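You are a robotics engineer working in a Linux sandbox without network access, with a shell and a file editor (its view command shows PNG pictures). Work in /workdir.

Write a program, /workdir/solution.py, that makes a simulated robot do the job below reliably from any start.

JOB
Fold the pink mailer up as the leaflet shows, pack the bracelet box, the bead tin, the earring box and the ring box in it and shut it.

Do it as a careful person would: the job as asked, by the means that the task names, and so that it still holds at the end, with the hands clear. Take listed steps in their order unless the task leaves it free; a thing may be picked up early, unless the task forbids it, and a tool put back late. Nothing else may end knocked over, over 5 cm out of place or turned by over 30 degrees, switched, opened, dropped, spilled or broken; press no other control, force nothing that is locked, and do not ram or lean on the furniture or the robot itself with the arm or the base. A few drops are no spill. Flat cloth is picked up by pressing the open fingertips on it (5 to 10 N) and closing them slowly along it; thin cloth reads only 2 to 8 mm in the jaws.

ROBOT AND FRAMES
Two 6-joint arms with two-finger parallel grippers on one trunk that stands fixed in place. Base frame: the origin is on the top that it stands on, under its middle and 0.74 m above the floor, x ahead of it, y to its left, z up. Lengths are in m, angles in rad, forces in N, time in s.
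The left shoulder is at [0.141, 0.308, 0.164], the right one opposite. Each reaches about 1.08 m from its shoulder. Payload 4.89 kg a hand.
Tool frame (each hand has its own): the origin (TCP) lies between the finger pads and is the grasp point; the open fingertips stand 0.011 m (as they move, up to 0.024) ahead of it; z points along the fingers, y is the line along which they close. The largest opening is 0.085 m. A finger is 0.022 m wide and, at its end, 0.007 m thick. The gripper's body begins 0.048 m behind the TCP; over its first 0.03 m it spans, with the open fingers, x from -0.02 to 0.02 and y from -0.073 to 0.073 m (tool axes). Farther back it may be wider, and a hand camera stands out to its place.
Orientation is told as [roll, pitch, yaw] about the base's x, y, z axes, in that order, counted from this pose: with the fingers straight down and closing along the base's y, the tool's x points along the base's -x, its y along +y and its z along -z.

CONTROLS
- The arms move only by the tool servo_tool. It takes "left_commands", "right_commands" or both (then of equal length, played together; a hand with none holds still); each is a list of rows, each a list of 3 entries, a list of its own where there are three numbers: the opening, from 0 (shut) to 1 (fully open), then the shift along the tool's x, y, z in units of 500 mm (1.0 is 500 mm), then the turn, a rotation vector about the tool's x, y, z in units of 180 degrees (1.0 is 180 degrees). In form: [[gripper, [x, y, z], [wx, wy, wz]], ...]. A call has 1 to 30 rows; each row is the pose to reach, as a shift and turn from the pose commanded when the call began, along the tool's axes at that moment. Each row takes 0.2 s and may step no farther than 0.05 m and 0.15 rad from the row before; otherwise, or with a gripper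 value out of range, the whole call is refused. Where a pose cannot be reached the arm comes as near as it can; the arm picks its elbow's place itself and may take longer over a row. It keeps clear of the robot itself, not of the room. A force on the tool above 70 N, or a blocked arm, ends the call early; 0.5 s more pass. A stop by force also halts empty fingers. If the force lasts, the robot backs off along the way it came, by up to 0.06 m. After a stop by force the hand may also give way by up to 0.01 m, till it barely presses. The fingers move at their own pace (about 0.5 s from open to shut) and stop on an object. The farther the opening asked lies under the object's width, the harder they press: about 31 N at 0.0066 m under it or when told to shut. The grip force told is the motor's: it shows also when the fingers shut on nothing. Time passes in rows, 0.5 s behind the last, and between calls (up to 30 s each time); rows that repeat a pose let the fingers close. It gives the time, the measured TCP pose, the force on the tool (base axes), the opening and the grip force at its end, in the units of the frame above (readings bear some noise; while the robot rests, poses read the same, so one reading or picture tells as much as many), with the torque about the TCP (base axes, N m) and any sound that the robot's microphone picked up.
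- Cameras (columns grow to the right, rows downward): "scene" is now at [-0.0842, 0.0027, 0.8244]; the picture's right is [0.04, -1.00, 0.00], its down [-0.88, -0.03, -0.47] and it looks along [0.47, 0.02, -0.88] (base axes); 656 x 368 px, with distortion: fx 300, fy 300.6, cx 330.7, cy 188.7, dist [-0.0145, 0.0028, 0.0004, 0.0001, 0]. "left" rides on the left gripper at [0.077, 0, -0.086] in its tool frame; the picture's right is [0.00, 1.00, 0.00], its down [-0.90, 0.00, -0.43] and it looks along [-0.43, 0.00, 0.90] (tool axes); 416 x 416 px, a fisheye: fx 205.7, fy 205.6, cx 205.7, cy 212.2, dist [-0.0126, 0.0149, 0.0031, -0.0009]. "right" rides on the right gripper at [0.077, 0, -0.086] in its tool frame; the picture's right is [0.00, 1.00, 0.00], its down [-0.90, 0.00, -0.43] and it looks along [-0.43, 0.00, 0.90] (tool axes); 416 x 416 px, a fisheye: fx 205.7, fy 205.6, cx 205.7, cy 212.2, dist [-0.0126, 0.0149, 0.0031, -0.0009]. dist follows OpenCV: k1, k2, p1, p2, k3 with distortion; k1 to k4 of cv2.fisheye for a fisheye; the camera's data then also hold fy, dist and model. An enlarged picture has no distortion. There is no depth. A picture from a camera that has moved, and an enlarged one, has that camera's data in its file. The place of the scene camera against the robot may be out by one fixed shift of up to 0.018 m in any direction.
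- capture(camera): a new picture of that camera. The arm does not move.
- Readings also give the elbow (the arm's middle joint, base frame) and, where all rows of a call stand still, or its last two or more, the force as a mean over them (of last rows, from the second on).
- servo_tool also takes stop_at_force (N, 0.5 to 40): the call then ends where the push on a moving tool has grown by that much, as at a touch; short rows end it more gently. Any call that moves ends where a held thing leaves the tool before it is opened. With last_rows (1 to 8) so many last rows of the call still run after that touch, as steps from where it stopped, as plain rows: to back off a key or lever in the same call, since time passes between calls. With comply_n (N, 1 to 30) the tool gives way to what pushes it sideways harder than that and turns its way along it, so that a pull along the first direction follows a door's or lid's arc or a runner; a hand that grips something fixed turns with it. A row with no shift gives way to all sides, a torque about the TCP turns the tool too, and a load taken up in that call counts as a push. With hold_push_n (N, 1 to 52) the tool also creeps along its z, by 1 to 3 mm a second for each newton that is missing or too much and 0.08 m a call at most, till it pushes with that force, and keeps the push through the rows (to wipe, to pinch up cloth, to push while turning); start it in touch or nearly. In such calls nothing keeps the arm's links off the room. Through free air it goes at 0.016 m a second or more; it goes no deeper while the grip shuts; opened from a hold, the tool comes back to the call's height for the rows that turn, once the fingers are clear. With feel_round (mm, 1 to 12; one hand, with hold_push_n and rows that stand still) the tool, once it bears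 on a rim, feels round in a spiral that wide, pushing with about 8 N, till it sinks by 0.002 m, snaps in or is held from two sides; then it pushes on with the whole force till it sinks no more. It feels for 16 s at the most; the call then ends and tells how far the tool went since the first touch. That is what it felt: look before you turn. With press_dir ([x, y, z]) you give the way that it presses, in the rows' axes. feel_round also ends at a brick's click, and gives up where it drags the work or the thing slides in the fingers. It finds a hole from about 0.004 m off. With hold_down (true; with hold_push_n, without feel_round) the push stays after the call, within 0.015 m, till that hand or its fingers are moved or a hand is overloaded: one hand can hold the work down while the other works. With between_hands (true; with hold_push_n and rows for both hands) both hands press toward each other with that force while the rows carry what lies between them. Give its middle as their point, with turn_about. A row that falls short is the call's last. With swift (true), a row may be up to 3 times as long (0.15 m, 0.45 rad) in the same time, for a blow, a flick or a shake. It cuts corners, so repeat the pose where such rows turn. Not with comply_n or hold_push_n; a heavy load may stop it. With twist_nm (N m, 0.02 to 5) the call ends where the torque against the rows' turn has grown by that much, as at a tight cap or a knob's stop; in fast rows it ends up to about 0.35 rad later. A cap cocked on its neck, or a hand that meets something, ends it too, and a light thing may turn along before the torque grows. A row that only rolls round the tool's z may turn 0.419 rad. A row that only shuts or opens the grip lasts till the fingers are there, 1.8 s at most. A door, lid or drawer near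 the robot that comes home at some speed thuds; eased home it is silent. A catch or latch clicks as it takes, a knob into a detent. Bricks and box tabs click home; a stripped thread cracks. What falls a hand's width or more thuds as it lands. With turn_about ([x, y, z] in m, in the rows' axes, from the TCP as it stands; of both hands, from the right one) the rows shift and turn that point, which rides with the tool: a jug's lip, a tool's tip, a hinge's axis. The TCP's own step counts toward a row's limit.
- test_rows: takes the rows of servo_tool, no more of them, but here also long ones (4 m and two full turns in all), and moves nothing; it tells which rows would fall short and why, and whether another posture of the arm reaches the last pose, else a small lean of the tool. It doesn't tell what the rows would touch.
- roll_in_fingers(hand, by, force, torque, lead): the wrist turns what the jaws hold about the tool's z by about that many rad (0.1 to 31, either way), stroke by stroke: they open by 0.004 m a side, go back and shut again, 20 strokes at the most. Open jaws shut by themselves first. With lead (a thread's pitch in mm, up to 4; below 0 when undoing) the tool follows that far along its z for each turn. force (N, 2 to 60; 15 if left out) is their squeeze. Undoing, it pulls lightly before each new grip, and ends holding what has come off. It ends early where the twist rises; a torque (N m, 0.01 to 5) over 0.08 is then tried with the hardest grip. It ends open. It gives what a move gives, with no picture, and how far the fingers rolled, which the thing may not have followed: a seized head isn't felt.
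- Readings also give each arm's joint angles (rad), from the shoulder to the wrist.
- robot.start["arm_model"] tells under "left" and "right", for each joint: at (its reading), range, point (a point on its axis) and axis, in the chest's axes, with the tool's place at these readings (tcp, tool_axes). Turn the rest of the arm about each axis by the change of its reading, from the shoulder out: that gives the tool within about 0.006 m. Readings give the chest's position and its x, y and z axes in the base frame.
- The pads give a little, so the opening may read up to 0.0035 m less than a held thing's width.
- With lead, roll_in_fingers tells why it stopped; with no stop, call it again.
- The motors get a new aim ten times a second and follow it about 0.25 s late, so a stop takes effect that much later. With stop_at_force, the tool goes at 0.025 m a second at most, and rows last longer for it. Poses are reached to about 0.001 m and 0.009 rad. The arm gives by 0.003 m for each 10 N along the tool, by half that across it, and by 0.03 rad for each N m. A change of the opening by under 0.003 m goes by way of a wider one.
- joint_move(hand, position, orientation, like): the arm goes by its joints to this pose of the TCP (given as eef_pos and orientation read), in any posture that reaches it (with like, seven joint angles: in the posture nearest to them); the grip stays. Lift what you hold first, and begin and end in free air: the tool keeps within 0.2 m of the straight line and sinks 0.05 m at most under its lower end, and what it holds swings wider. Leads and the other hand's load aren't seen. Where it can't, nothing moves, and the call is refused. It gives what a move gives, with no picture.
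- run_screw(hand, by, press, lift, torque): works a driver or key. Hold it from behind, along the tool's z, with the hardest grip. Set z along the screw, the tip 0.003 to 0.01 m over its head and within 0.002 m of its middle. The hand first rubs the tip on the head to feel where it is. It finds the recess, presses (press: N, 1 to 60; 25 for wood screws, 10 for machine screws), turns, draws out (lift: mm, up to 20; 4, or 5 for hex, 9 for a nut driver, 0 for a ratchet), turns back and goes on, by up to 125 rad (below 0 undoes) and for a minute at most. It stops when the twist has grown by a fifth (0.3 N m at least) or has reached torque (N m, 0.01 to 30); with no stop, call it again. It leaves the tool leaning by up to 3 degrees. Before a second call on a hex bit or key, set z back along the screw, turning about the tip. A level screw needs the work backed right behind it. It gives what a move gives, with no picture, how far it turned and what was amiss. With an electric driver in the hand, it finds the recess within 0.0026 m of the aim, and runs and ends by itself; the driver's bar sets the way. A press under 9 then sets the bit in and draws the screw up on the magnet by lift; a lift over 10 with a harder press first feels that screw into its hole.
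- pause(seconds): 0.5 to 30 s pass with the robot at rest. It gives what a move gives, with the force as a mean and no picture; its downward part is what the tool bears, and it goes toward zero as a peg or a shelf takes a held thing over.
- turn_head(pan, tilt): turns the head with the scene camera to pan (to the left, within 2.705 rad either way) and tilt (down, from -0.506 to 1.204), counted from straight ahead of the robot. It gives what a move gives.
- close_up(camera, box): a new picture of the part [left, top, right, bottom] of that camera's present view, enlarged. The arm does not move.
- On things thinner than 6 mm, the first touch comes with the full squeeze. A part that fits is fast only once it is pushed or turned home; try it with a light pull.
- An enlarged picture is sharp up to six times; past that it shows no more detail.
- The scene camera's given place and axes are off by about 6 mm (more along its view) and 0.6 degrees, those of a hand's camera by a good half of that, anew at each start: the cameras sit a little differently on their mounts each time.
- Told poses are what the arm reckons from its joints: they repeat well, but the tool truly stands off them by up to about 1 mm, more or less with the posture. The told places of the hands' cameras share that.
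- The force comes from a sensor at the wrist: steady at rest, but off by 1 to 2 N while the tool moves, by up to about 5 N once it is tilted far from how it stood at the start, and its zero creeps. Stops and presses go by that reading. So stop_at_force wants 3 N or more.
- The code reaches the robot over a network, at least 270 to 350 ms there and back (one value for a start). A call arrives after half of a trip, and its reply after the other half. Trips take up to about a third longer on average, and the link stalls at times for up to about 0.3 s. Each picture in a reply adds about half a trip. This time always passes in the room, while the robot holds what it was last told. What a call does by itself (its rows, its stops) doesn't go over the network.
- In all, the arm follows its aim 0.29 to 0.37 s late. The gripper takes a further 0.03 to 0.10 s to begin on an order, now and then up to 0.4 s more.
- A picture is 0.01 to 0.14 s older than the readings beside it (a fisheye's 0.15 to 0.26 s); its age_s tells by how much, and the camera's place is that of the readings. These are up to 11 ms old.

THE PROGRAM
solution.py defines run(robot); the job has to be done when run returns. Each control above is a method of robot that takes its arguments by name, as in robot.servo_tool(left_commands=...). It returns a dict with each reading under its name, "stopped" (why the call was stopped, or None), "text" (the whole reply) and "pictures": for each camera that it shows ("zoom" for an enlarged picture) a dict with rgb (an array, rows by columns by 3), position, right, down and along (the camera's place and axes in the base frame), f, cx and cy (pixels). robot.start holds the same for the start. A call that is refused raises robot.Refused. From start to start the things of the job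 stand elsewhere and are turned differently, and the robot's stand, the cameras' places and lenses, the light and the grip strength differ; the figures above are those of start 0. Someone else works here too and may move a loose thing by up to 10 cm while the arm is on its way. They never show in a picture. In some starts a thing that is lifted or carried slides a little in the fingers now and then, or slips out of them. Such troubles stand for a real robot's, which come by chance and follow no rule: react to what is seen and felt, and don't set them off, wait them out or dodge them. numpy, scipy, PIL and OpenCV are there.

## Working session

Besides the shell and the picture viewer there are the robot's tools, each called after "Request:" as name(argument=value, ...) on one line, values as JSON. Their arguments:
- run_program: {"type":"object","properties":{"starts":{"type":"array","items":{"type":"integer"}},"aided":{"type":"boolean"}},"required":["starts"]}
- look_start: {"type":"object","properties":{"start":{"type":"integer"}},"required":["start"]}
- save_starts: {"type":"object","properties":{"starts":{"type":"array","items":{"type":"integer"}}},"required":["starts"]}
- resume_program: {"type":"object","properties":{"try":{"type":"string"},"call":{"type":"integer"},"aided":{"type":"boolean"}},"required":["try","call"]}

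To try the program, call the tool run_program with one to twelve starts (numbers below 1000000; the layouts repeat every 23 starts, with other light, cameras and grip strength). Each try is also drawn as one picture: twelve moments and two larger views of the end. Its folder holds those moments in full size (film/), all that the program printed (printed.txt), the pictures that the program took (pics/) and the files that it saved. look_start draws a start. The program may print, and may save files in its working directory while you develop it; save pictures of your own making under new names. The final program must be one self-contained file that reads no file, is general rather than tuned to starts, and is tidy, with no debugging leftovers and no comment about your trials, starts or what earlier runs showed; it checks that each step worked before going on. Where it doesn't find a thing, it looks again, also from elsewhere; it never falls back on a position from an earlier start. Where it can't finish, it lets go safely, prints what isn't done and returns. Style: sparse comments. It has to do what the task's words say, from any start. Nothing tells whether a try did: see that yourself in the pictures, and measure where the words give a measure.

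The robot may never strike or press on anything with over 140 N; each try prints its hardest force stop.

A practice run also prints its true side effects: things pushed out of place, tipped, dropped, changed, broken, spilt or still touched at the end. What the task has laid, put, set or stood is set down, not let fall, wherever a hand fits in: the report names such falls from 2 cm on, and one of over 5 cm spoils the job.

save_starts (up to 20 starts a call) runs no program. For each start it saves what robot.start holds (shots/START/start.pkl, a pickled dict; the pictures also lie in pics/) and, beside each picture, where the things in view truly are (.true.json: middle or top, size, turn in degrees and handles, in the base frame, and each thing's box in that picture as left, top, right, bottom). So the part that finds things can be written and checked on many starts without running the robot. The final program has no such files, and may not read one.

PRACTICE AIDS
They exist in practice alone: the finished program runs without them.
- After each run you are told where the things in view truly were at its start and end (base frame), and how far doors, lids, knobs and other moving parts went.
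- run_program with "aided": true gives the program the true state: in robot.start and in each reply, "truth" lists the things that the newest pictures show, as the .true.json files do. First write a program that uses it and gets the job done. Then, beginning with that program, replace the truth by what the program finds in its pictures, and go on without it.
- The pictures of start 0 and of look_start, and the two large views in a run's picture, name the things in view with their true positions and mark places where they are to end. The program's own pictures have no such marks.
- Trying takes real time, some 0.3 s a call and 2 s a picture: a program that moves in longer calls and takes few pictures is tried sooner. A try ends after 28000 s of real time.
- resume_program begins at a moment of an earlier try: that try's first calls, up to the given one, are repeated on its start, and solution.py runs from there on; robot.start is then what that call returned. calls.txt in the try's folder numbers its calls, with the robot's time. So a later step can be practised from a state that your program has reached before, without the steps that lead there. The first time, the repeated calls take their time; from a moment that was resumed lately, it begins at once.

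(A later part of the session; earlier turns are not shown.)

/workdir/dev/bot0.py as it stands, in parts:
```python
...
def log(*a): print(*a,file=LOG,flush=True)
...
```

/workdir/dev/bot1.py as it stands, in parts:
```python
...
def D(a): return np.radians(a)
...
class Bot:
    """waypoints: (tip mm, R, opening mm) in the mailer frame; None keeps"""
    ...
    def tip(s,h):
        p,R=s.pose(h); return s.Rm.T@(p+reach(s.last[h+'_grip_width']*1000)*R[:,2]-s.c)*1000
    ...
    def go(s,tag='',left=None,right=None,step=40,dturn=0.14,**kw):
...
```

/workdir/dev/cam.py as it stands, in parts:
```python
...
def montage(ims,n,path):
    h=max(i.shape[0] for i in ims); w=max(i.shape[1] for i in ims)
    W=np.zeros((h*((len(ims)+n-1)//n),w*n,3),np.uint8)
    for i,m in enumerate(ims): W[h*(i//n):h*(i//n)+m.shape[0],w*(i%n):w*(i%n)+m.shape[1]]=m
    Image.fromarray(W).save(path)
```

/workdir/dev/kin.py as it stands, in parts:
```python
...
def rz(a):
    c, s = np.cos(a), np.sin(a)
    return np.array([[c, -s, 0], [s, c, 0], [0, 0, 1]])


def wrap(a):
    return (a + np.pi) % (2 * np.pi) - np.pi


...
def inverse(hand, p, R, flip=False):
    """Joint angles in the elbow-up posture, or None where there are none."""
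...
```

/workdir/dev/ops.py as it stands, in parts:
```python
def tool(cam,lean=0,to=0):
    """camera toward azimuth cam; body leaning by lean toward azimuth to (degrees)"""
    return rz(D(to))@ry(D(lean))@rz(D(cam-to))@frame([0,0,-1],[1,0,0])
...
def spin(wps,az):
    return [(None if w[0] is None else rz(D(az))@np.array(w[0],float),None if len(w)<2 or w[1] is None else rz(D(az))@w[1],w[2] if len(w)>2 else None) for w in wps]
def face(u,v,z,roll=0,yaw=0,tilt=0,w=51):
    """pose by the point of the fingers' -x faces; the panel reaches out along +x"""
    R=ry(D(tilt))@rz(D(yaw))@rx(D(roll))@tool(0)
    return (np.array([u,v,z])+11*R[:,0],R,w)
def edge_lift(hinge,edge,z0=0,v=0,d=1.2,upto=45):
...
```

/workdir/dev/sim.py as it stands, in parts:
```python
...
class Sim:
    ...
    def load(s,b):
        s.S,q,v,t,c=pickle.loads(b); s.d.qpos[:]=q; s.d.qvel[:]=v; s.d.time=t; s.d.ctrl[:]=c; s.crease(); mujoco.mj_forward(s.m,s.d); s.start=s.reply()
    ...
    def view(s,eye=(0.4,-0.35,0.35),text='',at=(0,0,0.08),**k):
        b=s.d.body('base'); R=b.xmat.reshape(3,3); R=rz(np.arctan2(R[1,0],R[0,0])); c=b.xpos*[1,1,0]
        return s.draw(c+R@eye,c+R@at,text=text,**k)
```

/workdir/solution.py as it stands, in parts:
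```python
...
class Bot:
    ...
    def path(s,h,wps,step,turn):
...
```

```bash
cd /workdir && cat dev/kin.py dev/bot1.py dev/ops.py dev/t1.py dev/lrun.py dev/last.sh
```

```text
import numpy as np, cv2
from scipy.spatial.transform import Rotation as Rot

HANDS = ('left', 'right')
DOWN = np.diag([-1., 1., -1.])
X, Y, Z = np.eye(3)
MIRROR = np.diag([1., -1., 1.])
ARM_BASE = np.array([0.06, -0.42, 0.164])
TOOL_ZERO = np.array([[-1., 0, 0], [0, 0, 1], [0, 1, 0]])
Q_MIN = np.array([-2.967, -1.658, 0.035, -1.152, -2.967, -3.054])
Q_MAX = np.array([2.967, 1.955, 2.862, 4.765, 2.967, 3.054])


def rx(a):
    c, s = np.cos(a), np.sin(a)
    return np.array([[1, 0, 0], [0, c, -s], [0, s, c]])


def ry(a):
    c, s = np.cos(a), np.sin(a)
    return np.array([[c, 0, s], [0, 1, 0], [-s, 0, c]])


def rz(a):
    c, s = np.cos(a), np.sin(a)
    return np.array([[c, -s, 0], [s, c, 0], [0, 0, 1]])


def wrap(a):
    return (a + np.pi) % (2 * np.pi) - np.pi


def frame(z, x):
    z = np.asarray(z, float) / np.linalg.norm(z)
    x = np.asarray(x, float) - z * np.dot(x, z)
    x /= np.linalg.norm(x)
    return np.column_stack([x, np.cross(z, x), z])


def arm_chain(hand, q):
    """Frames of the six links and the tool pose; the left arm mirrors the right."""
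    R1 = rz(q[0])
    R2 = R1 @ ry(q[1])
    R3 = R2 @ ry(q[2])
    R4 = R3 @ ry(-q[3])
    R5 = R4 @ rx(-q[4])
    R6 = R5 @ ry(q[5]) @ TOOL_ZERO
    shoulder = ARM_BASE + 0.138 * R1[:, 1]
    elbow = ARM_BASE + 0.007 * R1[:, 1] + 0.425 * R2[:, 2]
    wrist1 = elbow + 0.392 * R3[:, 2] + 0.127 * R1[:, 1]
    wrist2 = wrist1 + 0.1 * R4[:, 0]
    points = [ARM_BASE, shoulder, elbow, wrist1, wrist2, wrist2 + 0.242 * R6[:, 2]]
    frames = [R1, R2, R3, R4, R5, R6]
    if hand == 'left':
        return [MIRROR @ p for p in points], [MIRROR @ R @ MIRROR for R in frames]
    return points, frames


def forward(hand, q):
    points, frames = arm_chain(hand, q)
    return points[-1], frames[-1]


def inverse(hand, p, R, flip=False):
    """Joint angles in the elbow-up posture, or None where there are none."""
    if hand == 'left':
        p, R = MIRROR @ p, MIRROR @ R @ MIRROR
    w = p - 0.242 * R[:, 2] - ARM_BASE
    r = np.hypot(w[0], w[1])
    if r < 0.136:
        return None
    q1 = np.arctan2(w[1], w[0]) - np.arcsin(0.134 / r)
    w, R = rz(-q1) @ w, rz(-q1) @ R
    s = -1 if flip else 1
    q5 = s * np.arccos(np.clip(R[1, 2], -1, 1))
    phi = np.arctan2(-s * R[0, 2], -s * R[2, 2])
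    if flip:
        phi %= 2 * np.pi
    a, b = w[0] - 0.1 * np.cos(phi), w[2] + 0.1 * np.sin(phi)
    c = (a * a + b * b - 0.425 ** 2 - 0.392 ** 2) / (2 * 0.425 * 0.392)
    if abs(c) > 1:
        return None
    q3 = np.arccos(c)
    q2 = np.arctan2(a, b) - np.arctan2(0.392 * np.sin(q3), 0.425 + 0.392 * c)
    E = (ry(phi) @ rx(-q5)).T @ R @ TOOL_ZERO.T
    return np.array([q1, q2, q3, q2 + q3 - phi, q5, np.arctan2(E[0, 2], E[0, 0])])
import time, json
LOG=open('log.txt','w')
def log(*a): print(*a,file=LOG,flush=True)
np.set_printoptions(precision=1,suppress=True,linewidth=200)
RESUME=None
def reach(w): return (24-56.83+np.sqrt(57.15**2-(w/2-6)**2))/1000
def D(a): return np.radians(a)
def turn(R): return np.linalg.norm(cv2.Rodrigues(R)[0])
class Bot:
    """waypoints: (tip mm, R, opening mm) in the mailer frame; None keeps"""
    def __init__(s,robot):
        s.r=robot; s.last=robot.start; s.cmd={}; s.grip={}; s.t0=time.time(); s.T={}; s.n=0; s.hook=None; s.states={}
        if RESUME: s.n=RESUME['n']
        if 'left_eef_pos' not in s.last: s.call('pause',seconds=0.5)
        for h in HANDS:
            s.cmd[h]=s.pose(h); s.grip[h]=min(85,s.last[h+'_grip_width']*1000)
            if RESUME: s.cmd[h]=tuple(np.array(v) for v in RESUME['cmd'][h]); s.grip[h]=RESUME['grip'][h]
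        s.note(s.last); s.fix()
    def call(s,name,**kw):
        r=getattr(s.r,name)(**kw); s.n+=1; s.note(r)
        if 'left_eef_pos' in r: s.last=r
        return r
    def note(s,r):
        s.seen={t['name']:t for t in r.get('truth',[])}; s.T.update(s.seen)
    def fix(s):
        m=s.T['pink mailer']; s.c=np.array(m['centre'][:2]+[0]); s.Rm=rz(np.radians(m['yaw']))
    def ang(s,n): return s.T['pink mailer '+n]['now']
    def tip(s,h):
        p,R=s.pose(h); return s.Rm.T@(p+reach(s.last[h+'_grip_width']*1000)*R[:,2]-s.c)*1000
    def show(s,tag=''):
        ab=lambda n:''.join(w[0] for w in n.split()[2:])
        m=s.T.get('pink mailer',{}); r=s.last
        log(s.n,tag,'t%.0f/%.0f'%(r['clock'],time.time()-s.t0),np.round(s.Rm.T@(m['centre']-s.c)*1000).astype(int),'%.0f'%np.degrees(wrap(D(m['yaw'])-np.arctan2(s.Rm[1,0],s.Rm[0,0]))),m.get('tilt') or '',' '.join('%s=%.0f'%(ab(n),t['now']) for n,t in sorted(s.seen.items()) if 'now' in t and abs(t['now'])>2.5),
            '|',*['%s%s F%s'%(h[0],np.round(s.tip(h)).astype(int),np.round(s.Rm.T@r[h+'_wrist_force'],1)) for h in s.moved])
        for l in r['text'].split('\n'):
            if not any(l.startswith(k) for k in ('clock','left_','right_','chest','head','left joints','right joints','stops so')): log('    >',l[:170])
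        s.states[s.n]=dict(n=s.n,cmd={h:[v.tolist() for v in s.cmd[h]] for h in HANDS},grip=dict(s.grip)); json.dump(s.states,open('states.json','w'))
        if s.hook: s.hook(tag)
    moved=HANDS
    def pose(s,h):
        return np.array(s.last[h+'_eef_pos']), Rot.from_euler('xyz',s.last[h+'_orientation']).as_matrix()@DOWN
    def path(s,h,wps,step,dturn):
        p,R=s.cmd[h]; g=s.grip[h]; p=p+reach(g)*R[:,2]; out=[]
        for w in wps:
            w=tuple(w)+(None,)*(3-len(w))
            q=p if w[0] is None else s.c+s.Rm@np.asarray(w[0],float)/1000; Q=R if w[1] is None else s.Rm@w[1]; g2=g if w[2] is None else w[2]
            rv=Rot.from_matrix(R.T@Q).as_rotvec(); ang=np.linalg.norm(rv); at=lambda u:R@Rot.from_rotvec(rv*u).as_matrix()
            qa,qb=inverse(h,p-reach(g)*R[:,2],R),inverse(h,q-reach(g2)*Q[:,2],Q)
            if ang>1.0 and qa is not None and qb is not None:
                at=lambda u:forward(h,qa+(qb-qa)*u)[1]; Rs=[at(u) for u in np.linspace(0,1,41)]
                ang=40*max(turn(a.T@b) for a,b in zip(Rs,Rs[1:]))
            n=max(1,int(np.ceil(max(np.linalg.norm(q-p)*1000/step,ang/dturn,abs(g2-g)/min(30,1.5*step))-1e-6)))
            for i in range(1,n+1):
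                Ri=at(i/n); gi=g+(g2-g)*i/n; out.append((p+(q-p)*i/n-reach(gi)*Ri[:,2],Ri,gi))
            p,R,g=q,Q,g2
        return out
    def rows(s,h,P):
        p,R=s.cmd[h]
        return [[float(np.clip(g/85,0,1)),(R.T@(q-p)/0.5).tolist(),(Rot.from_matrix(R.T@Q).as_rotvec()/np.pi).tolist()] for q,Q,g in P]
    def go(s,tag='',left=None,right=None,step=40,dturn=0.14,**kw):
        P={h:s.path(h,w,step,dturn) for h,w in (('left',left),('right',right)) if w}; s.moved=list(P)
        n=max(len(v) for v in P.values())
        for h in P: P[h]+= [P[h][-1]]*(n-len(P[h]))
        i=0
        while i<n:
            k=min(30,n-i)
            for h in P:
                for j in range(k):
                    if turn(s.cmd[h][1].T@P[h][i+j][1])>2.6: k=j; break
            r=s.call('servo_tool',**{h+'_commands':s.rows(h,P[h][i:i+k]) for h in P},**kw)
            bad=r['stopped'] or 'out of reach' in r['text']
            for h in P: q,Q,g=P[h][i+k-1]; s.grip[h]=g; s.cmd[h]=(q,Q)
            for h in HANDS:
                if r['stopped'] or (bad and h in P): s.cmd[h]=s.pose(h)
            i+=k
            if bad: break
        s.show(tag)
        if 'out of reach' in r['text'] or (r['stopped'] and 'stop_at_force' not in kw): raise SystemExit
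        return r
    def wait(s,t,tag='wait'): s.call('pause',seconds=t); s.show(tag)
    def snap(s,cam): s.call('capture',camera=cam)
def tool(cam,lean=0,to=0):
    """camera toward azimuth cam; body leaning by lean toward azimuth to (degrees)"""
    return rz(D(to))@ry(D(lean))@rz(D(cam-to))@frame([0,0,-1],[1,0,0])
def mirror(wps,sx,sy=1):
    S=np.diag([sx,sy,1.]); T=np.diag([1.,sx*sy,1])
    return [(None if w[0] is None else S@np.array(w[0],float),None if len(w)<2 or w[1] is None else S@w[1]@T,w[2] if len(w)>2 else None) for w in wps]
def spin(wps,az):
    return [(None if w[0] is None else rz(D(az))@np.array(w[0],float),None if len(w)<2 or w[1] is None else rz(D(az))@w[1],w[2] if len(w)>2 else None) for w in wps]
def face(u,v,z,roll=0,yaw=0,tilt=0,w=51):
    """pose by the point of the fingers' -x faces; the panel reaches out along +x"""
    R=ry(D(tilt))@rz(D(yaw))@rx(D(roll))@tool(0)
    return (np.array([u,v,z])+11*R[:,0],R,w)
def edge_lift(hinge,edge,z0=0,v=0,d=1.2,upto=45):
    s=lambda a:30*np.sin(D(a)); E=edge; L=edge-hinge
    f=lambda u,z,*a:face(u,v,z0+z,*a)
    W=[f(E+4,.3,0,3),f(E+s(3)-d,.3,0,3),(None,),f(E+s(3)-d-.1,.3+s(3),3,3),f(E+s(3)-d-.3,.3+s(6),6,3),(None,),f(E-d-.2,.3+s(6),6,0),f(E+s(3)-d-.3,.3+s(6),6,-3),(None,)]
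    for a,t in ((10,3),(15,9),(20,15),(25,21),(30,25),(35,25),(40,25),(45,25)):
        if a>upto: break
        a=np.arcsin(62*np.sin(D(a))/L); r=L-d
        W.append(f(hinge+r*np.cos(a)+s(3)-6*np.sin(D(t)),r*np.sin(a)-6*np.cos(D(t)),0,-3,t))
    return W
def front(b,W='left',H='right'):
    b.go('above',**{H:[((-25,40,120),tool(90),0),((-25,40,6),)],W:spin([face(128,10,150),face(128,10,3)],-90)})
    b.go('press',**{H:[((-25,40,-3),)]*2},step=3)
    b.go('lift',**{W:spin(edge_lift(56,117.7,v=10),-90)},step=10)
    b.go('over',**{W:spin([face(75,10,35,0,0,25),face(40,10,33,0,0,25),face(20,10,25,0,0,25)],-90)},step=10)
    b.go('off',**{W:spin([face(50,10,60,0,0,25),face(110,10,100,0,0,25)],-90)},step=25)
def ear(b,W='left',sx=1,sy=-1):
    R=tool(0,45,0)
    b.go('to ear',**{W:mirror([((125,105,90),R,0),((118,95,14),)],sx,sy)})
    b.go('ear1',**{W:mirror([((112,60,14),),((100,25,14),)],sx,sy)},step=12)
    b.go('ear2',**{W:mirror([((75,22,14),),((55,25,14),)],sx,sy)},step=12)
    b.go('off',**{W:mirror([((120,22,20),),((170,0,90),)],sx,sy)},step=25)
def side(b,W='left',sx=1):
    b.go('to side',**{W:mirror([face(226,0,60),face(226,0,3)],sx)})
    b.go('lift',**{W:mirror(edge_lift(85.8,214.5,d=1.8),sx)},step=10)
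    b.go('raise',**{W:mirror([face(150,0,40,0,0,25),face(95,0,40,0,0,25)],sx)},step=12)
    b.go('off',**{W:mirror([face(190,0,50,0,0,25)],sx)})
def jaw(xb,zb,w,lean,y=0):
    """pose by the inner finger's pad tip"""
    R=tool(-90,lean,0); return (np.array([xb,y,zb])+w/2*ry(D(lean))@X,R,w)
def roll(b,W='left',sx=1):
    b.go('to roll',**{W:mirror([jaw(215,75,50,25)],sx)})
    b.go('roll1',**{W:mirror([jaw(120,80,50,25),jaw(75,78,50,25)],sx)},step=15)
    b.go('roll2',**{W:mirror([jaw(50,72,42,25)],sx)},step=8)
    b.go('roll3',**{W:mirror([jaw(52,50,36,15)],sx)},step=8)
    b.go('roll4',**{W:mirror([jaw(62,35,25,5)],sx)},step=6)
    b.go('roll5',**{W:mirror([jaw(79,30,8,0),((83.3,0,30),None,0),(None,),(None,)],sx)},step=6)
    b.go('open',**{W:mirror([((83.3,0,30),None,25),((83.3,0,90),)],sx)},step=20)
def run(robot,hook=None):
    b=Bot(robot); b.hook=hook
    front(b); 
    b.go('shift',right=[((-25,40,10),),((-45,20,10),tool(180)),((-45,20,-3),),(None,)])
    ear(b); side(b); roll(b)
import sys,time; sys.path.insert(0,'/workdir/dev')
from sim import *; from cam import montage
def load(*fs):
    g={}; exec(''.join(open('/workdir/dev/'+f).read() for f in ('kin.py','bot1.py','ops.py')+fs),g); return g
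def film(s,tags,eye=(0.4,-0.35,0.35),**k):
    ims=[]
    def hook(t):
        if tags is None or any(t.startswith(x) for x in tags): ims.append(s.view(eye,t,**k))
    return ims,hook
if __name__=='__main__':
    g=load(sys.argv[1]); s=Sim(12); ims,hook=film(s,sys.argv[2].split(','),(0.15,-0.5,0.3),at=(0.05,0,0.07))
    g['run'](s,hook); montage(ims,4,'/workdir/m1.png')
cd /workdir; date +%T; d=$(ls -d runs/* | tail -1); cat $d/log.txt | cut -c1-${1:-260}
```

View /workdir/start0/pics/000_scene.png

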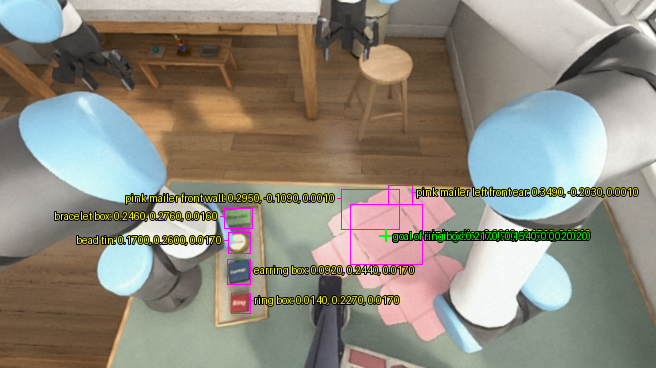

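```bash
cd /workdir && ls pics runs/003_start6 runs/003_start6/* runs/012_start12 runs/012_start12/* | head -120; python3 -c "
import json
d=json.load(open('shots/12/pics/000_scene.true.json'))
for t in d['things']: print(t)
print({k:v for k,v in d.items() if k!='things'})
" | cut -c1-400
```

```text
runs/003_start6/calls.txt
runs/003_start6/film.png
runs/003_start6/printed.txt
runs/003_start6/solution.py
runs/012_start12/calls.txt
runs/012_start12/film.png
runs/012_start12/log.txt
runs/012_start12/printed.txt
runs/012_start12/solution.py

pics:

runs/003_start6:
calls.txt
film
film.png
pics
printed.txt
solution.py

runs/003_start6/film:
00_0s.png
01_0s.png
02_0s.png
03_0s.png
04_0s.png
05_0s.png
06_4s.png
07_4s.png
08_4s.png
09_4s.png
10_4s.png
11_4s.png

runs/003_start6/pics:
000_left.json
000_left.png
000_right.json
000_right.png
000_scene.json
000_scene.png
001_zoom.json
001_zoom.png
002_zoom.json
002_zoom.png
003_zoom.json
003_zoom.png
004_zoom.json
004_zoom.png
005_zoom.json
005_zoom.png
006_zoom.json
006_zoom.png
007_zoom.json
007_zoom.png
008_zoom.json
008_zoom.png

runs/012_start12:
calls.txt
film
film.png
log.txt
pics
printed.txt
solution.py

runs/012_start12/film:
00_0s.png
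01_5s.png
02_11s.png
03_17s.png
04_23s.png
05_32s.png
06_48s.png
07_57s.png
08_62s.png
09_82s.png
10_82s.png
11_82s.png

runs/012_start12/pics:
000_left.json
000_left.png
000_right.json
000_right.png
000_scene.json
000_scene.png
037_scene.json
037_scene.png
{'name': 'pink mailer', 'centre': [0.247, -0.132, 0.001], 'size': [0.171, 0.112, 0.002], 'yaw': 93.0, 'tilt': 0, 'foot_top_z': [0.0, 0.002], 'box': [392, 203, 464, 262]}
{'name': 'bracelet box', 'centre': [0.273, 0.222, 0.016], 'size': [0.077, 0.047, 0.02], 'yaw': -104.0, 'tilt': 0, 'foot_top_z': [0.006, 0.026], 'box': [295, 161, 327, 190]}
{'name': 'pink mailer inside', 'top': [0.243, -0.133, 0.002], 'size': [0.132, 0.086], 'yaw': 93.0}
{'name': 'bead tin', 'centre': [0.198, 0.238, 0.017], 'size': [0.056, 0.056, 0.022], 'yaw': -107.0, 'tilt': 0, 'foot_top_z': [0.006, 0.028], 'box': [284, 185, 304, 207]}
{'name': 'earring box', 'centre': [0.12, 0.255, 0.017], 'size': [0.052, 0.052, 0.022], 'yaw': -98.0, 'tilt': 0, 'foot_top_z': [0.006, 0.028], 'box': [262, 205, 289, 232]}
{'name': 'ring box', 'centre': [0.042, 0.273, 0.017], 'size': [0.042, 0.042, 0.021], 'yaw': -106.0, 'tilt': 0, 'foot_top_z': [0.006, 0.027], 'box': [245, 231, 269, 254]}
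{'name': 'pink mailer right front ear', 'centre': [0.327, -0.02, 0.001], 'handles': [[0.323, -0.001, 0.001]], 'moves': 'turns', 'axis': [1.0, 0.05, 0.0], 'pivot': [0.331, -0.045, 0.001], 'now': -0.0, 'shut_open': [90.0, 0.0], 'box': [386, 182, 409, 203]}
{'name': 'pink mailer front wall', 'centre': [0.334, -0.128, 0.001], 'moves': 'turns', 'axis': [0.05, -1.0, 0.0], 'pivot': [0.303, -0.13, 0.001], 'now': 0.0, 'shut_open': [90.0, 0.0], 'box': [404, 185, 467, 222]}
{'name': 'pink mailer right outer wall', 'centre': [0.242, -0.016, 0.001], 'moves': 'turns', 'axis': [1.0, 0.05, 0.0], 'pivot': [0.243, -0.047, 0.001], 'now': -0.0, 'shut_open': [90.0, 0.0], 'box': [370, 195, 403, 240]}
{'name': 'pink mailer right wall top', 'centre': [0.24, 0.018, 0.001], 'moves': 'turns', 'axis': [1.0, 0.05, 0.0], 'pivot': [0.24, 0.015, 0.001], 'now': 0.0, 'shut_open': [90.0, 0.0], 'box': [368, 196, 380, 232]}
{'name': 'pink mailer left front ear', 'centre': [0.338, -0.236, 0.001], 'handles': [[0.335, -0.256, 0.001]], 'moves': 'turns', 'axis': [-1.0, -0.05, 0.0], 'pivot': [0.339, -0.212, 0.001], 'now': -0.0, 'shut_open': [90.0, 0.0], 'box': [464, 203, 484, 227]}
{'name': 'pink mailer right inner wall', 'centre': [0.239, 0.051, 0.001], 'handles': [[0.238, 0.073, 0.001]], 'moves': 'turns', 'axis': [1.0, 0.05, 0.0], 'pivot': [0.24, 0.02, 0.001], 'now': 0.0, 'shut_open': [90.0, 0.0], 'box': [347, 190, 379, 231]}
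{'name': 'pink mailer left outer wall', 'centre': [0.253, -0.249, 0.001], 'moves': 'turns', 'axis': [-1.0, -0.05, 0.0], 'pivot': [0.251, -0.218, 0.001], 'now': -0.0, 'shut_open': [90.0, 0.0], 'box': [457, 223, 488, 270]}
{'name': 'pink mailer right back ear', 'centre': [0.157, -0.028, 0.001], 'handles': [[0.16, -0.009, 0.001]], 'moves': 'turns', 'axis': [1.0, 0.05, 0.0], 'pivot': [0.156, -0.053, 0.001], 'now': 0.0, 'shut_open': [90.0, 0.0], 'box': [370, 235, 393, 262]}
{'name': 'pink mailer back wall', 'centre': [0.16, -0.137, 0.001], 'moves': 'turns', 'axis': [-0.05, 1.0, 0.0], 'pivot': [0.191, -0.135, 0.001], 'now': -0.0, 'shut_open': [90.0, 0.0], 'box': [387, 240, 456, 285]}
{'name': 'pink mailer left wall top', 'centre': [0.255, -0.283, 0.001], 'moves': 'turns', 'axis': [-1.0, -0.05, 0.0], 'pivot': [0.254, -0.28, 0.001], 'now': 0.0, 'shut_open': [90.0, 0.0], 'box': [482, 230, 489, 270]}
{'time_s': 0.0}
```

```bash
cd /workdir && python3 -c "
import sys; sys.path.insert(0,'dev')
from cam import *
ims=[np.array(Image.open(f'runs/003_start6/pics/00{i}_zoom.png').convert('RGB')) for i in range(1,9)]
print([i.shape for i in ims])
montage(ims,2,'m1.png')
"; cat runs/003_start6/solution.py | tail -30
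```

```text
[(373, 656, 3), (373, 656, 3), (373, 656, 3), (373, 656, 3), (373, 656, 3), (373, 656, 3), (373, 656, 3), (373, 656, 3)]
def run(robot):
    r=robot.close_up(camera="scene",box=[160,40,320,170]); print(r['text']); print({k:v for k,v in r['pictures']['zoom'].items() if k!='rgb'}, r['pictures']['zoom']['rgb'].shape)
    for b in ([168,62,238,132],[228,60,298,130],[180,100,250,170],[240,95,310,165],[195,58,245,108],[190,150,350,310],[360,125,440,245]):
        r=robot.close_up(camera="scene",box=b)
        print(r['pictures']['zoom']['rgb'].shape)
```

View /workdir/m1.png

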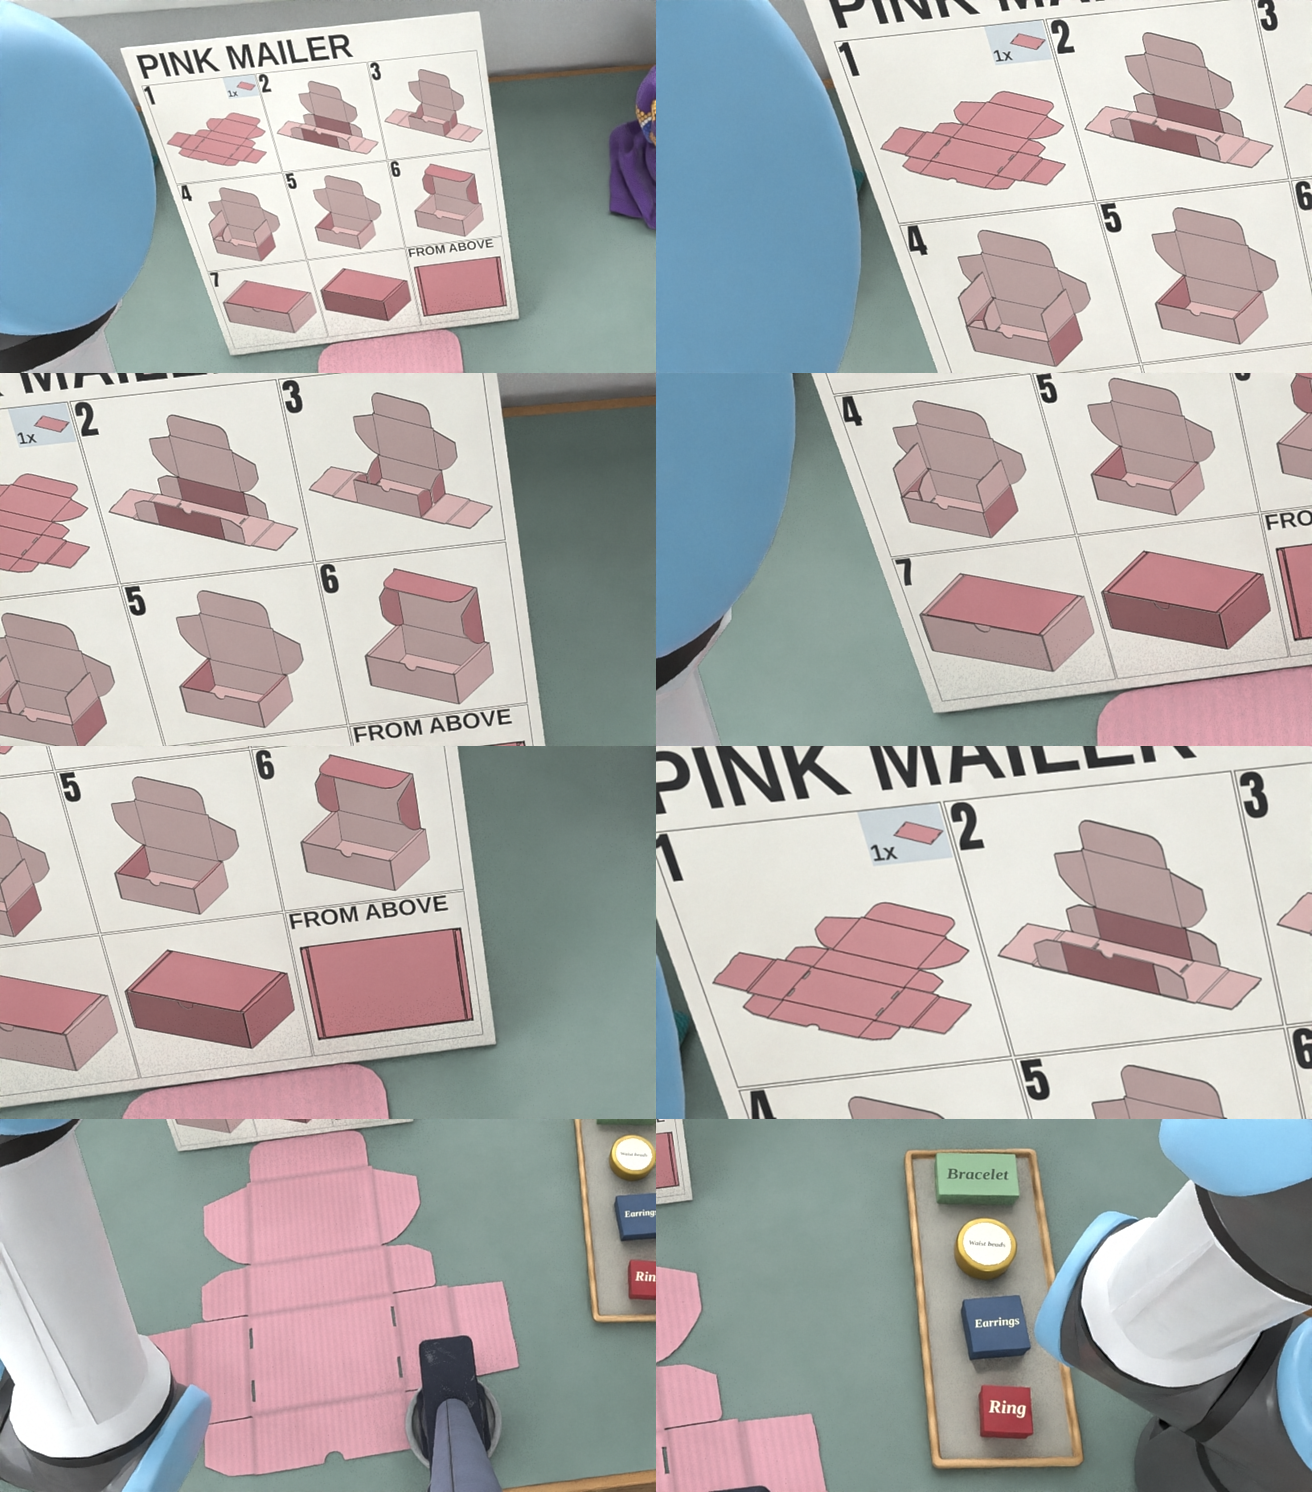

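```bash
cd /workdir && cat > dev/t2.py <<'EOF'
def chain(hinge,lengths,angles):
    a=np.cumsum(D(np.array(angles,float))); return hinge+np.dot(lengths,np.cos(a)),np.dot(lengths,np.sin(a))
def catch(E,v=0,d=1.2):
    s=lambda a:30*np.sin(D(a)); f=lambda u,z,*a:face(u,v,z,*a)
    return [f(E+4,.3,0,3),f(E+s(3)-d,.3,0,3),(None,),f(E+s(3)-d-.1,.3+s(3),3,3),f(E+s(3)-d-.3,.3+s(6),6,3),(None,),f(E-d-.2,.3+s(6),6,0),f(E+s(3)-d-.3,.3+s(6),6,-3),(None,)]
def follow(hinge,lengths,shapes,v=0):
    W=[]
    for *A,t in shapes:
        u,z=chain(hinge,lengths,A); W.append(face(u+1.57-6*np.sin(D(t)),v,z-6*np.cos(D(t)),0,-3,t))
    return W
def hold(b,H,p,R,w=0,via=100):
    b.go('hold',**{H:[((p[0],p[1],via),R,w),((p[0],p[1],6),)]})
    b.go('press',**{H:[((p[0],p[1],-3),)]*2},step=3)
def lift_off(b,H,z=100):
    t=b.tip(H); b.go('up',**{H:[((t[0],t[1],z),)]})
def back(b,W,H):
    hold(b,H,(0,-40),tool(-90,15,-90),50)
    b.go('above',**{W:spin([face(296,0,150),face(296,0,3)],90)})
    b.go('catch',**{W:spin(catch(284.6),90)},step=10)
    b.go('raise',**{W:spin(follow(56,[62,109.6,57],[(0,0,14,3),(1,3,15,9),(4,6,16,15),(9,10,17,21),(16,15,17,25),(28,23,18,25),(42,33,19,25)]),90)},step=15)
    b.go('slide',**{W:spin([face(122,0,150,0,0,35),face(103,0,90,0,0,45),face(80,0,52,0,0,45)],90)},step=15)
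    b.go('over',**{W:spin([face(50,0,50,0,0,45),face(25,0,40,0,0,45),face(12,0,28,0,0,45)],90)},step=10)
    b.go('off',**{W:spin([face(50,0,50,0,0,45),face(120,0,50,0,0,45),face(240,0,110,0,0,45)],90)},step=25)
def front(b,W,H):
    hold(b,H,(0,40),tool(90),50)
    b.go('above',**{W:spin([face(128,0,150),face(128,0,3)],-90)})
    b.go('lift',**{W:spin(edge_lift(56,117.7),-90)},step=10)
    b.go('over',**{W:spin([face(75,0,35,0,0,25),face(40,0,33,0,0,25),face(20,0,22,0,0,25)],-90)},step=10)
    b.go('off',**{W:spin([face(50,0,60,0,0,25),face(110,0,100,0,0,25)],-90)},step=25)
def run(robot,hook=None):
    b=Bot(robot); b.hook=hook
    back(b,'right','left')
EOF
cat > dev/lrun.py <<'EOF'
import sys,time; sys.path.insert(0,'/workdir/dev')
from sim import *; from cam import montage
def load(*fs):
    g={}; exec(''.join(open('/workdir/dev/'+f).read() for f in ('kin.py','bot1.py','ops.py')+fs),g); return g
def film(s,tags,eye=(0.4,-0.35,0.35),**k):
    ims=[]
    def hook(t):
        if tags is None or any(t.startswith(x) for x in tags): ims.append(s.view(eye,t,**k))
    return ims,hook
if __name__=='__main__':
    eye=eval(sys.argv[3]) if len(sys.argv)>3 else (0.15,-0.5,0.3)
    g=load(*sys.argv[1].split(',')); s=Sim(12,mailer=(0.29,-0.15,90)); ims,hook=film(s,sys.argv[2].split(','),eye,at=(0.0,0.03,0.08),w=320,h=260,f=420)
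    try: g['run'](s,hook)
    finally:
        if ims: montage(ims,4,'/workdir/m1.png')
EOF
python3 dev/lrun.py t2.py raise,slide,over,off "(0.6,0.0,0.2)"; cat log.txt
```

```text
2 hold t7/1 [0 0 1] 0   | l[  0 -40   6] F[0. 0. 0.]
3 press t8/1 [0 0 1] 0   | l[  0 -41   4] F[ 0.   1.3 25.7]
4 above t13/1 [0 0 1] 0   | r[  0 307   3] F[0. 0. 0.]
5 catch t15/2 [ 0 -1  1] 0  tf=6 | r[  1 296   3] F[0.1 2.9 0. ]
6 raise t20/2 [ 0 -1  1] 0  bw=42 l=38 tf=7 | r[  1 136 194] F[ 0.   0.3 -0.1]
7 slide t24/3 [ 0 -1  1] 0  bw=9 l=122 | r[ 0 88 45] F[-0.   0.8  2.3]
8 over t26/3 [ 0 -2  1] 0  bw=32 llw=-7 l=162 rlw=-7 tf=-67 | r[ 0 22 23] F[ 0.3  5.7 11.4]
    > touch left box/tuck flap, left inner/tuck flap
9 off t29/4 [ 0 -2  1] 0  bw=14 l=88 tf=-24 | r[  0 248 102] F[0. 0. 0.]
    > touch left inner/tuck flap
```

View /workdir/m1.png

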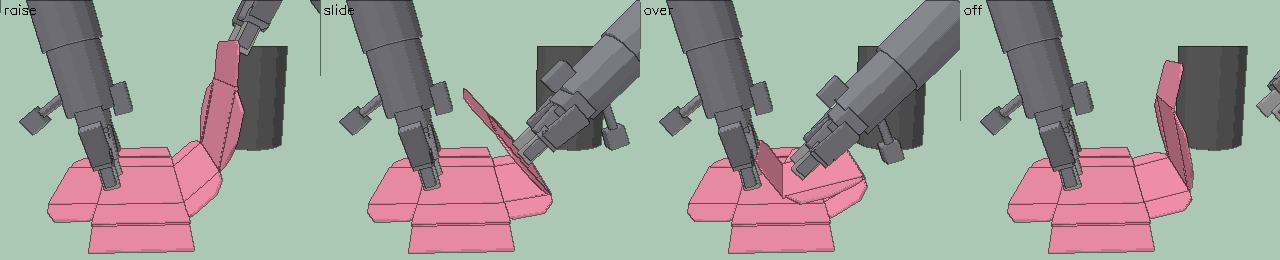

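```bash
cd /workdir && python3 - <<'EOF'
s=open('dev/t2.py').read()
a=s.index("    b.go('slide'"); z=s.index("def front")
s=s[:a]+'''    arc=lambda r,a,t:face(56+r*np.cos(D(a)),0,r*np.sin(D(a)),0,0,t)
    b.go('slide',**{W:spin([face(132,0,160,0,0,35),arc(136,58,40)],90)},step=15)
    b.go('swing',**{W:spin([arc(138,70,40),arc(139,82,40),arc(140,94,40),arc(140,106,40)],90)},step=15)
    b.go('slide2',**{W:spin([arc(140,85,42),arc(138,62,45),face(112,0,60,0,0,45),face(100,0,30,0,0,45)],90)},step=15)
    b.go('push',**{W:spin([face(80,0,42,0,0,45),face(56,0,50,0,0,45)],90)},step=10)
    b.go('over',**{W:spin([face(30,0,43,0,0,45),face(14,0,28,0,0,45)],90)},step=10)
    b.go('off',**{W:spin([face(50,0,50,0,0,45),face(120,0,50,0,0,45),face(190,0,80,0,0,45),face(280,0,230,0,0,30)],90)},step=25)
'''+s[z:]
open('dev/t2.py','w').write(s)
EOF
python3 dev/lrun.py t2.py raise,slide,swing,push,over,off "(0.6,0.0,0.2)"; cat log.txt
```

```text
2 hold t7/1 [0 0 1] 0   | l[  0 -40   6] F[0. 0. 0.]
3 press t8/1 [0 0 1] 0   | l[  0 -41   4] F[ 0.   1.3 25.7]
4 above t13/2 [0 0 1] 0   | r[  0 307   3] F[0. 0. 0.]
5 catch t15/2 [ 0 -1  1] 0  tf=6 | r[  1 296   3] F[0.1 2.9 0. ]
6 raise t20/3 [ 0 -1  1] 0  bw=42 l=38 tf=7 | r[  1 136 194] F[ 0.   0.3 -0.1]
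7 slide t23/3 [ 0 -1  1] 0  bw=35 l=39 | r[  0 137 108] F[-0.   0.7  0.4]
8 swing t25/3 [ 0 -1  1] 0  bw=81 l=43 | r[  0  26 128] F[-0.   0.7 -0.1]
9 slide2 t29/4 [ 0 -1  1] 0  bw=43 l=25 | r[  0 108  22] F[-0.   0.2  0. ]
    > touch lid/right box, right box/tuck flap
10 push t31/4 [ 0 -1  2] 0 1 bw=88 l=22 | r[ 0 64 42] F[ 0.   2.  -0.7]
    > touch lid/right box
11 over t33/4 [ 0 -2  1] 0  bw=145 lbe=-19 l=-44 rbe=-19 | r[ 0 25 24] F[-0.1 10.8 13.7]
    > touch left box/lid, left box/tuck flap
12 off t37/5 [ 0 -2  1] 0  bw=73 l=-8 | r[  0 290 225] F[ 0.  0. -0.]
    > touch left box/lid
```

View /workdir/m1.png

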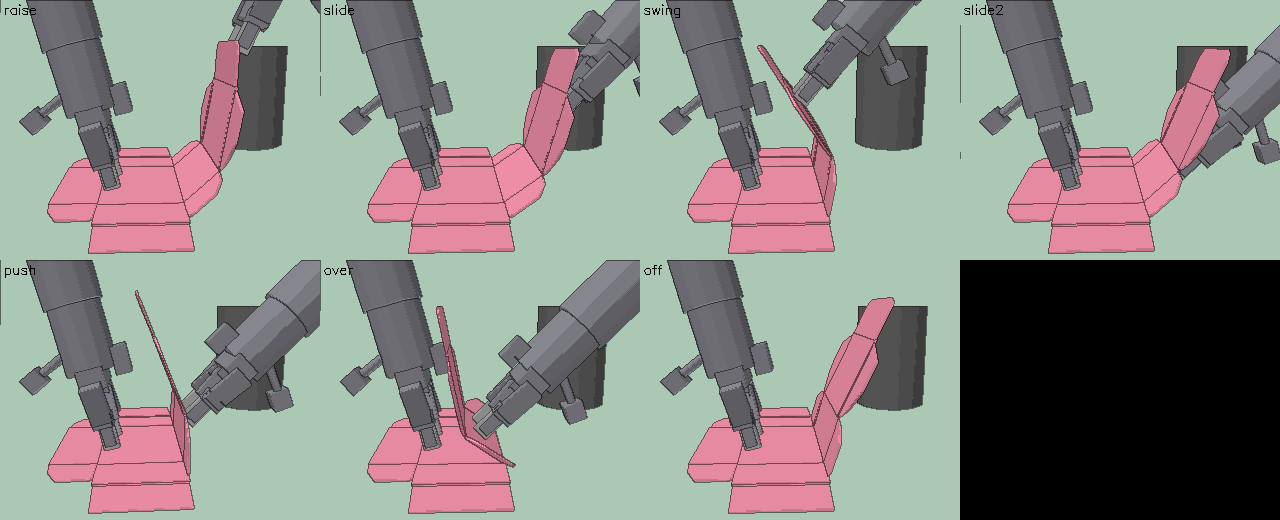

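```bash
cd /workdir && python3 - <<'EOF'
s=open('dev/t2.py').read()
a=s.index("def run(")
s=s[:a]+'''def drag(b,H,x,y,yaw,cam=-90,z=-2):
    R=tool(cam); b.go('to drag',**{H:[((0,0,100),R,80),((0,0,6),)]}); b.go('press',**{H:[((0,0,z),)]*2},step=3)
    p=b.Rm.T@(np.array([x,y,0])-b.c)*1000; a=wrap(D(yaw)-np.arctan2(b.Rm[1,0],b.Rm[0,0]))
    b.go('drag',**{H:[((p[0],p[1],z),rz(a)@R)]},step=12,dturn=0.06)
    log('aim',p,np.degrees(a)); b.go('up',**{H:[((p[0],p[1],30),)]}); b.fix()
def run(robot,hook=None):
    b=Bot(robot); b.hook=hook
    b.go('park',right=[((-120,-200,300),)])
    drag(b,'left',0.29,-0.15,90)
    back(b,'right','left')
    b.go('park',right=[((-100,200,380),tool(90)),((-150,-200,380),tool(-90))],left=[((0,-40,60),)])
    front(b,'right','left')
'''
open('dev/t2.py','w').write(s)
EOF
cat > dev/ik.py <<'EOF'
import sys; sys.path.insert(0,'/workdir/dev')
from lrun import *
g=load(); tool=g['tool']
def q(h,c,yaw,p,R):
    Rm=rz(np.radians(yaw)); R=Rm@R; P=np.array([*c,0])+Rm@np.array(p)/1000-0.02*R[:,2]; return inverse(h,P,R)
if __name__=='__main__':
    np.set_printoptions(precision=2,suppress=True)
    for h,p,R in (('left',(0,0,0),tool(-90)),('left',(0,40,0),tool(90)),('right',(0,296,0),tool(90)),('right',(0,100,30),tool(90,45,90)),('right',(0,14,30),tool(90,45,90)),('right',(0,-128,0),tool(-90)),('right',(0,-20,20),tool(-90,25,-90)),('left',(0,-128,0),tool(-90)),('right',(0,40,0),tool(90))):
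        print(h,p,q(h,(0.29,-0.15),90,p,R))
EOF
python3 dev/ik.py
```

```text
left (0, 0, 0) [ 0.97  0.53  1.8   2.33  1.57 -2.17]
left (0, 40, 0) [1.02 0.5  1.84 2.34 1.57 1.02]
right (0, 296, 0) [ 1.31 -0.2   2.72  2.52  1.57  1.31]
right (0, 100, 30) [1.26 0.25 2.79 3.33 2.31 1.15]
right (0, 14, 30) [0.94 0.39 2.78 3.71 2.18 0.77]
right (0, -128, 0) [ 0.34  0.23  2.28  2.51  1.57 -2.8 ]
right (0, -20, 20) [ 0.34  0.17  2.22  1.97  1.43 -2.83]
left (0, -128, 0) [ 0.81  0.64  1.61  2.24  1.57 -2.33]
right (0, 40, 0) [ 0.54 -0.03  2.59  2.56  1.57  0.54]
```

```bash
cd /workdir && python3 - <<'EOF'
s=open('dev/t2.py').read()
s=s.replace("[face(75,0,35,0,0,25),face(40,0,33,0,0,25),face(20,0,22,0,0,25)]","[face(78,0,42,0,0,35),face(56,0,50,0,0,45),face(30,0,43,0,0,45),face(14,0,28,0,0,45)]")
s=s.replace("[face(50,0,60,0,0,25),face(110,0,100,0,0,25)]","[face(50,0,55,0,0,45),face(120,0,100,0,0,25)]")
s=s.replace("hold(b,H,(0,-40),tool(-90,15,-90),50)","hold(b,H,(0,-34),tool(-90,15,-90),50)")
a=s.index("def run(")
s=s[:a]+'''def run(robot,hook=None):
    b=Bot(robot); b.hook=hook
    b.go('park',left=[((150,-250,300),)])
    drag(b,'right',0.29,-0.15,90,cam=90)
    front(b,'left','right')
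    b.go('swap',right=[((0,40,120),),((0,296,150),)],left=[((0,-130,150),tool(-90))])
    back(b,'right','left')
'''
open('dev/t2.py','w').write(s)
EOF
python3 dev/lrun.py t2.py x; cat log.txt | tail -22; cat dev/kin.py dev/bot1.py dev/ops.py dev/t2.py > solution.py
```

```text
14 hold t35/5 [0 1 1] 0  fw=76 | l[  0 -34   6] F[-0.   0.1  0.1]
    > touch front wall/left inner
15 press t37/5 [0 1 1] 0  fw=76 | l[  0 -35   4] F[-0.   1.3 25.6]
    > touch front wall/left inner
16 above t39/5 [0 1 1] 0  fw=76 | r[  0 307   3] F[-0.  0.  0.]
    > touch front wall/left inner
17 catch t41/6 [0 0 1] 0  fw=76 tf=7 | r[  1 296   4] F[0.2 4.7 0.2]
    > touch front wall/left inner
18 raise t46/6 [0 0 1] 0  bw=42 fw=76 l=38 tf=7 | r[  1 135 194] F[ 0.   0.3 -0.1]
    > touch front wall/left inner
19 slide t49/7 [0 0 1] 0  bw=36 fw=77 l=39 | r[  0 137 108] F[-0.   0.7  0.4]
    > touch front wall/left inner
20 swing t51/7 [ 0 -1  1] 0  bw=81 fw=77 l=43 | r[  0  26 128] F[ 0.   0.7 -0.1]
    > touch front wall/left inner
21 slide2 t55/7 [ 0 -1  1] 0  bw=43 fw=77 l=25 | r[  0 108  22] F[-0.   0.2  0. ]
    > touch front wall/left inner, lid/right box, right box/tuck flap
22 push t57/8 [ 0 -1  1] 0 1 bw=89 fw=77 l=22 | r[ 0 64 42] F[ 0.  2. -2.]
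    > touch front wall/left inner, lid/right box
23 over t59/8 [ 0 -2  1] 0  bw=145 fw=77 lbe=-19 l=-48 rbe=-19 | r[ 0 25 24] F[ 0.3  9.9 14.2]
    > touch front wall/left inner, left body/tuck flap, left box/lid
24 off t63/8 [ 0 -2  1] 0  bw=73 fw=78 l=-12 | r[  0 290 225] F[ 0.  0. -0.]
    > touch front wall/left inner, left box/lid
```

Request:
run_program(starts=[12], aided=true)

```text
start 12: the program ran to its end; ended at 4 s after 1 calls; force stops 1, the hardest at 86 N; side effects: none; picture: runs/014_start12/film.png
truly, at the start (base frame, m): pink mailer middle [0.247, -0.132, 0.001], turned 93.0 degrees; bracelet box middle [0.273, 0.222, 0.016], turned -104.0 degrees; pink mailer inside top [0.243, -0.133, 0.002], turned 93.0 degrees; bead tin middle [0.198, 0.238, 0.017], turned -107.0 degrees; earring box middle [0.12, 0.255, 0.017], turned -98.0 degrees; ring box middle [0.042, 0.273, 0.017], turned -106.0 degrees; pink mailer right front ear middle [0.327, -0.02, 0.001], turned to -0.0 degrees (shut 90.0, open 0.0); pink mailer front wall middle [0.334, -0.128, 0.001], turned to 0.0 degrees (shut 90.0, open 0.0); pink mailer right outer wall middle [0.242, -0.016, 0.001], turned to -0.0 degrees (shut 90.0, open 0.0); pink mailer right wall top middle [0.24, 0.018, 0.001], turned to 0.0 degrees (shut 90.0, open 0.0); pink mailer left front ear middle [0.338, -0.236, 0.001], turned to -0.0 degrees (shut 90.0, open 0.0); pink mailer right inner wall middle [0.239, 0.051, 0.001], turned to 0.0 degrees (shut 90.0, open 0.0); pink mailer left outer wall middle [0.253, -0.249, 0.001], turned to -0.0 degrees (shut 90.0, open 0.0); pink mailer right back ear middle [0.157, -0.028, 0.001], turned to 0.0 degrees (shut 90.0, open 0.0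); pink mailer back wall middle [0.16, -0.137, 0.001], turned to -0.0 degrees (shut 90.0, open 0.0); pink mailer left wall top middle [0.255, -0.283, 0.001], turned to 0.0 degrees (shut 90.0, open 0.0)
truly, at the end (base frame, m): pink mailer middle [0.247, -0.132, 0.001], turned 93.0 degrees; bracelet box middle [0.273, 0.222, 0.016], turned -104.0 degrees; pink mailer inside top [0.243, -0.133, 0.002], turned 93.0 degrees; bead tin middle [0.198, 0.238, 0.017], turned -107.0 degrees; earring box middle [0.12, 0.255, 0.017], turned -98.0 degrees; ring box middle [0.042, 0.273, 0.017], turned -106.0 degrees; pink mailer right front ear middle [0.327, -0.02, 0.001], turned to -0.0 degrees (shut 90.0, open 0.0); pink mailer front wall middle [0.334, -0.128, 0.001], turned to 0.0 degrees (shut 90.0, open 0.0); pink mailer left front ear middle [0.338, -0.236, 0.001], turned to -0.0 degrees (shut 90.0, open 0.0); pink mailer right outer wall middle [0.242, -0.016, 0.001], turned to -0.0 degrees (shut 90.0, open 0.0); pink mailer right wall top middle [0.24, 0.018, 0.001], turned to 0.0 degrees (shut 90.0, open 0.0); pink mailer right inner wall middle [0.239, 0.051, 0.001], turned to 0.0 degrees (shut 90.0, open 0.0); pink mailer left outer wall middle [0.253, -0.249, 0.001], turned to -0.0 degrees (shut 90.0, open 0.0); pink mailer left wall top middle [0.255, -0.283, 0.001], turned to 0.0 degrees (shut 90.0, open 0.0); pink mailer right back ear middle [0.157, -0.028, 0.001], turned to 0.0 degrees (shut 90.0, open 0.0); pink mailer back wall middle [0.16, -0.137, 0.001], turned to -0.0 degrees (shut 90.0, open 0.0)
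truly, parts that move: pink mailer right front ear turns from 90 (shut) to 0 (open) degrees: -0 at the start, -0 to -0 on the way, -0 at the end; pink mailer front wall turns from 90 (shut) to 0 (open) degrees: 0 at the start, 0 to 0 on the way, 0 at the end; pink mailer right outer wall turns from 90 (shut) to 0 (open) degrees: -0 at the start, -0 to -0 on the way, -0 at the end; pink mailer right wall top turns from 90 (shut) to 0 (open) degrees: 0 at the start, 0 to 0 on the way, 0 at the end; pink mailer left front ear turns from 90 (shut) to 0 (open) degrees: -0 at the start, -0 to -0 on the way, -0 at the end; pink mailer right inner wall turns from 90 (shut) to 0 (open) degrees: 0 at the start, 0 to 0 on the way, 0 at the end; pink mailer left outer wall turns from 90 (shut) to 0 (open) degrees: -0 at the start, -0 to -0 on the way, -0 at the end; pink mailer right back ear turns from 90 (shut) to 0 (open) degrees: 0 at the start, 0 to 0 on the way, 0 at the end
```

```bash
cd /workdir && dev/last.sh
```

```text
21:17:31
1 park t4/4 [0 0 1] 0   | l[ 198 -252  290] F[ 5.8 -1.5  3.2]
    > left hand out of reach, approached as far as the arm can: row 14 (row 14: the arm would meet the other arm; short by 0.016 m and 0.0 rad)
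    > stopped in row 14 (left hand): the force on the tool passed its limit at 86 N (the readings are from after the stop) (hand on the other arm); the commanded pose is now th
```

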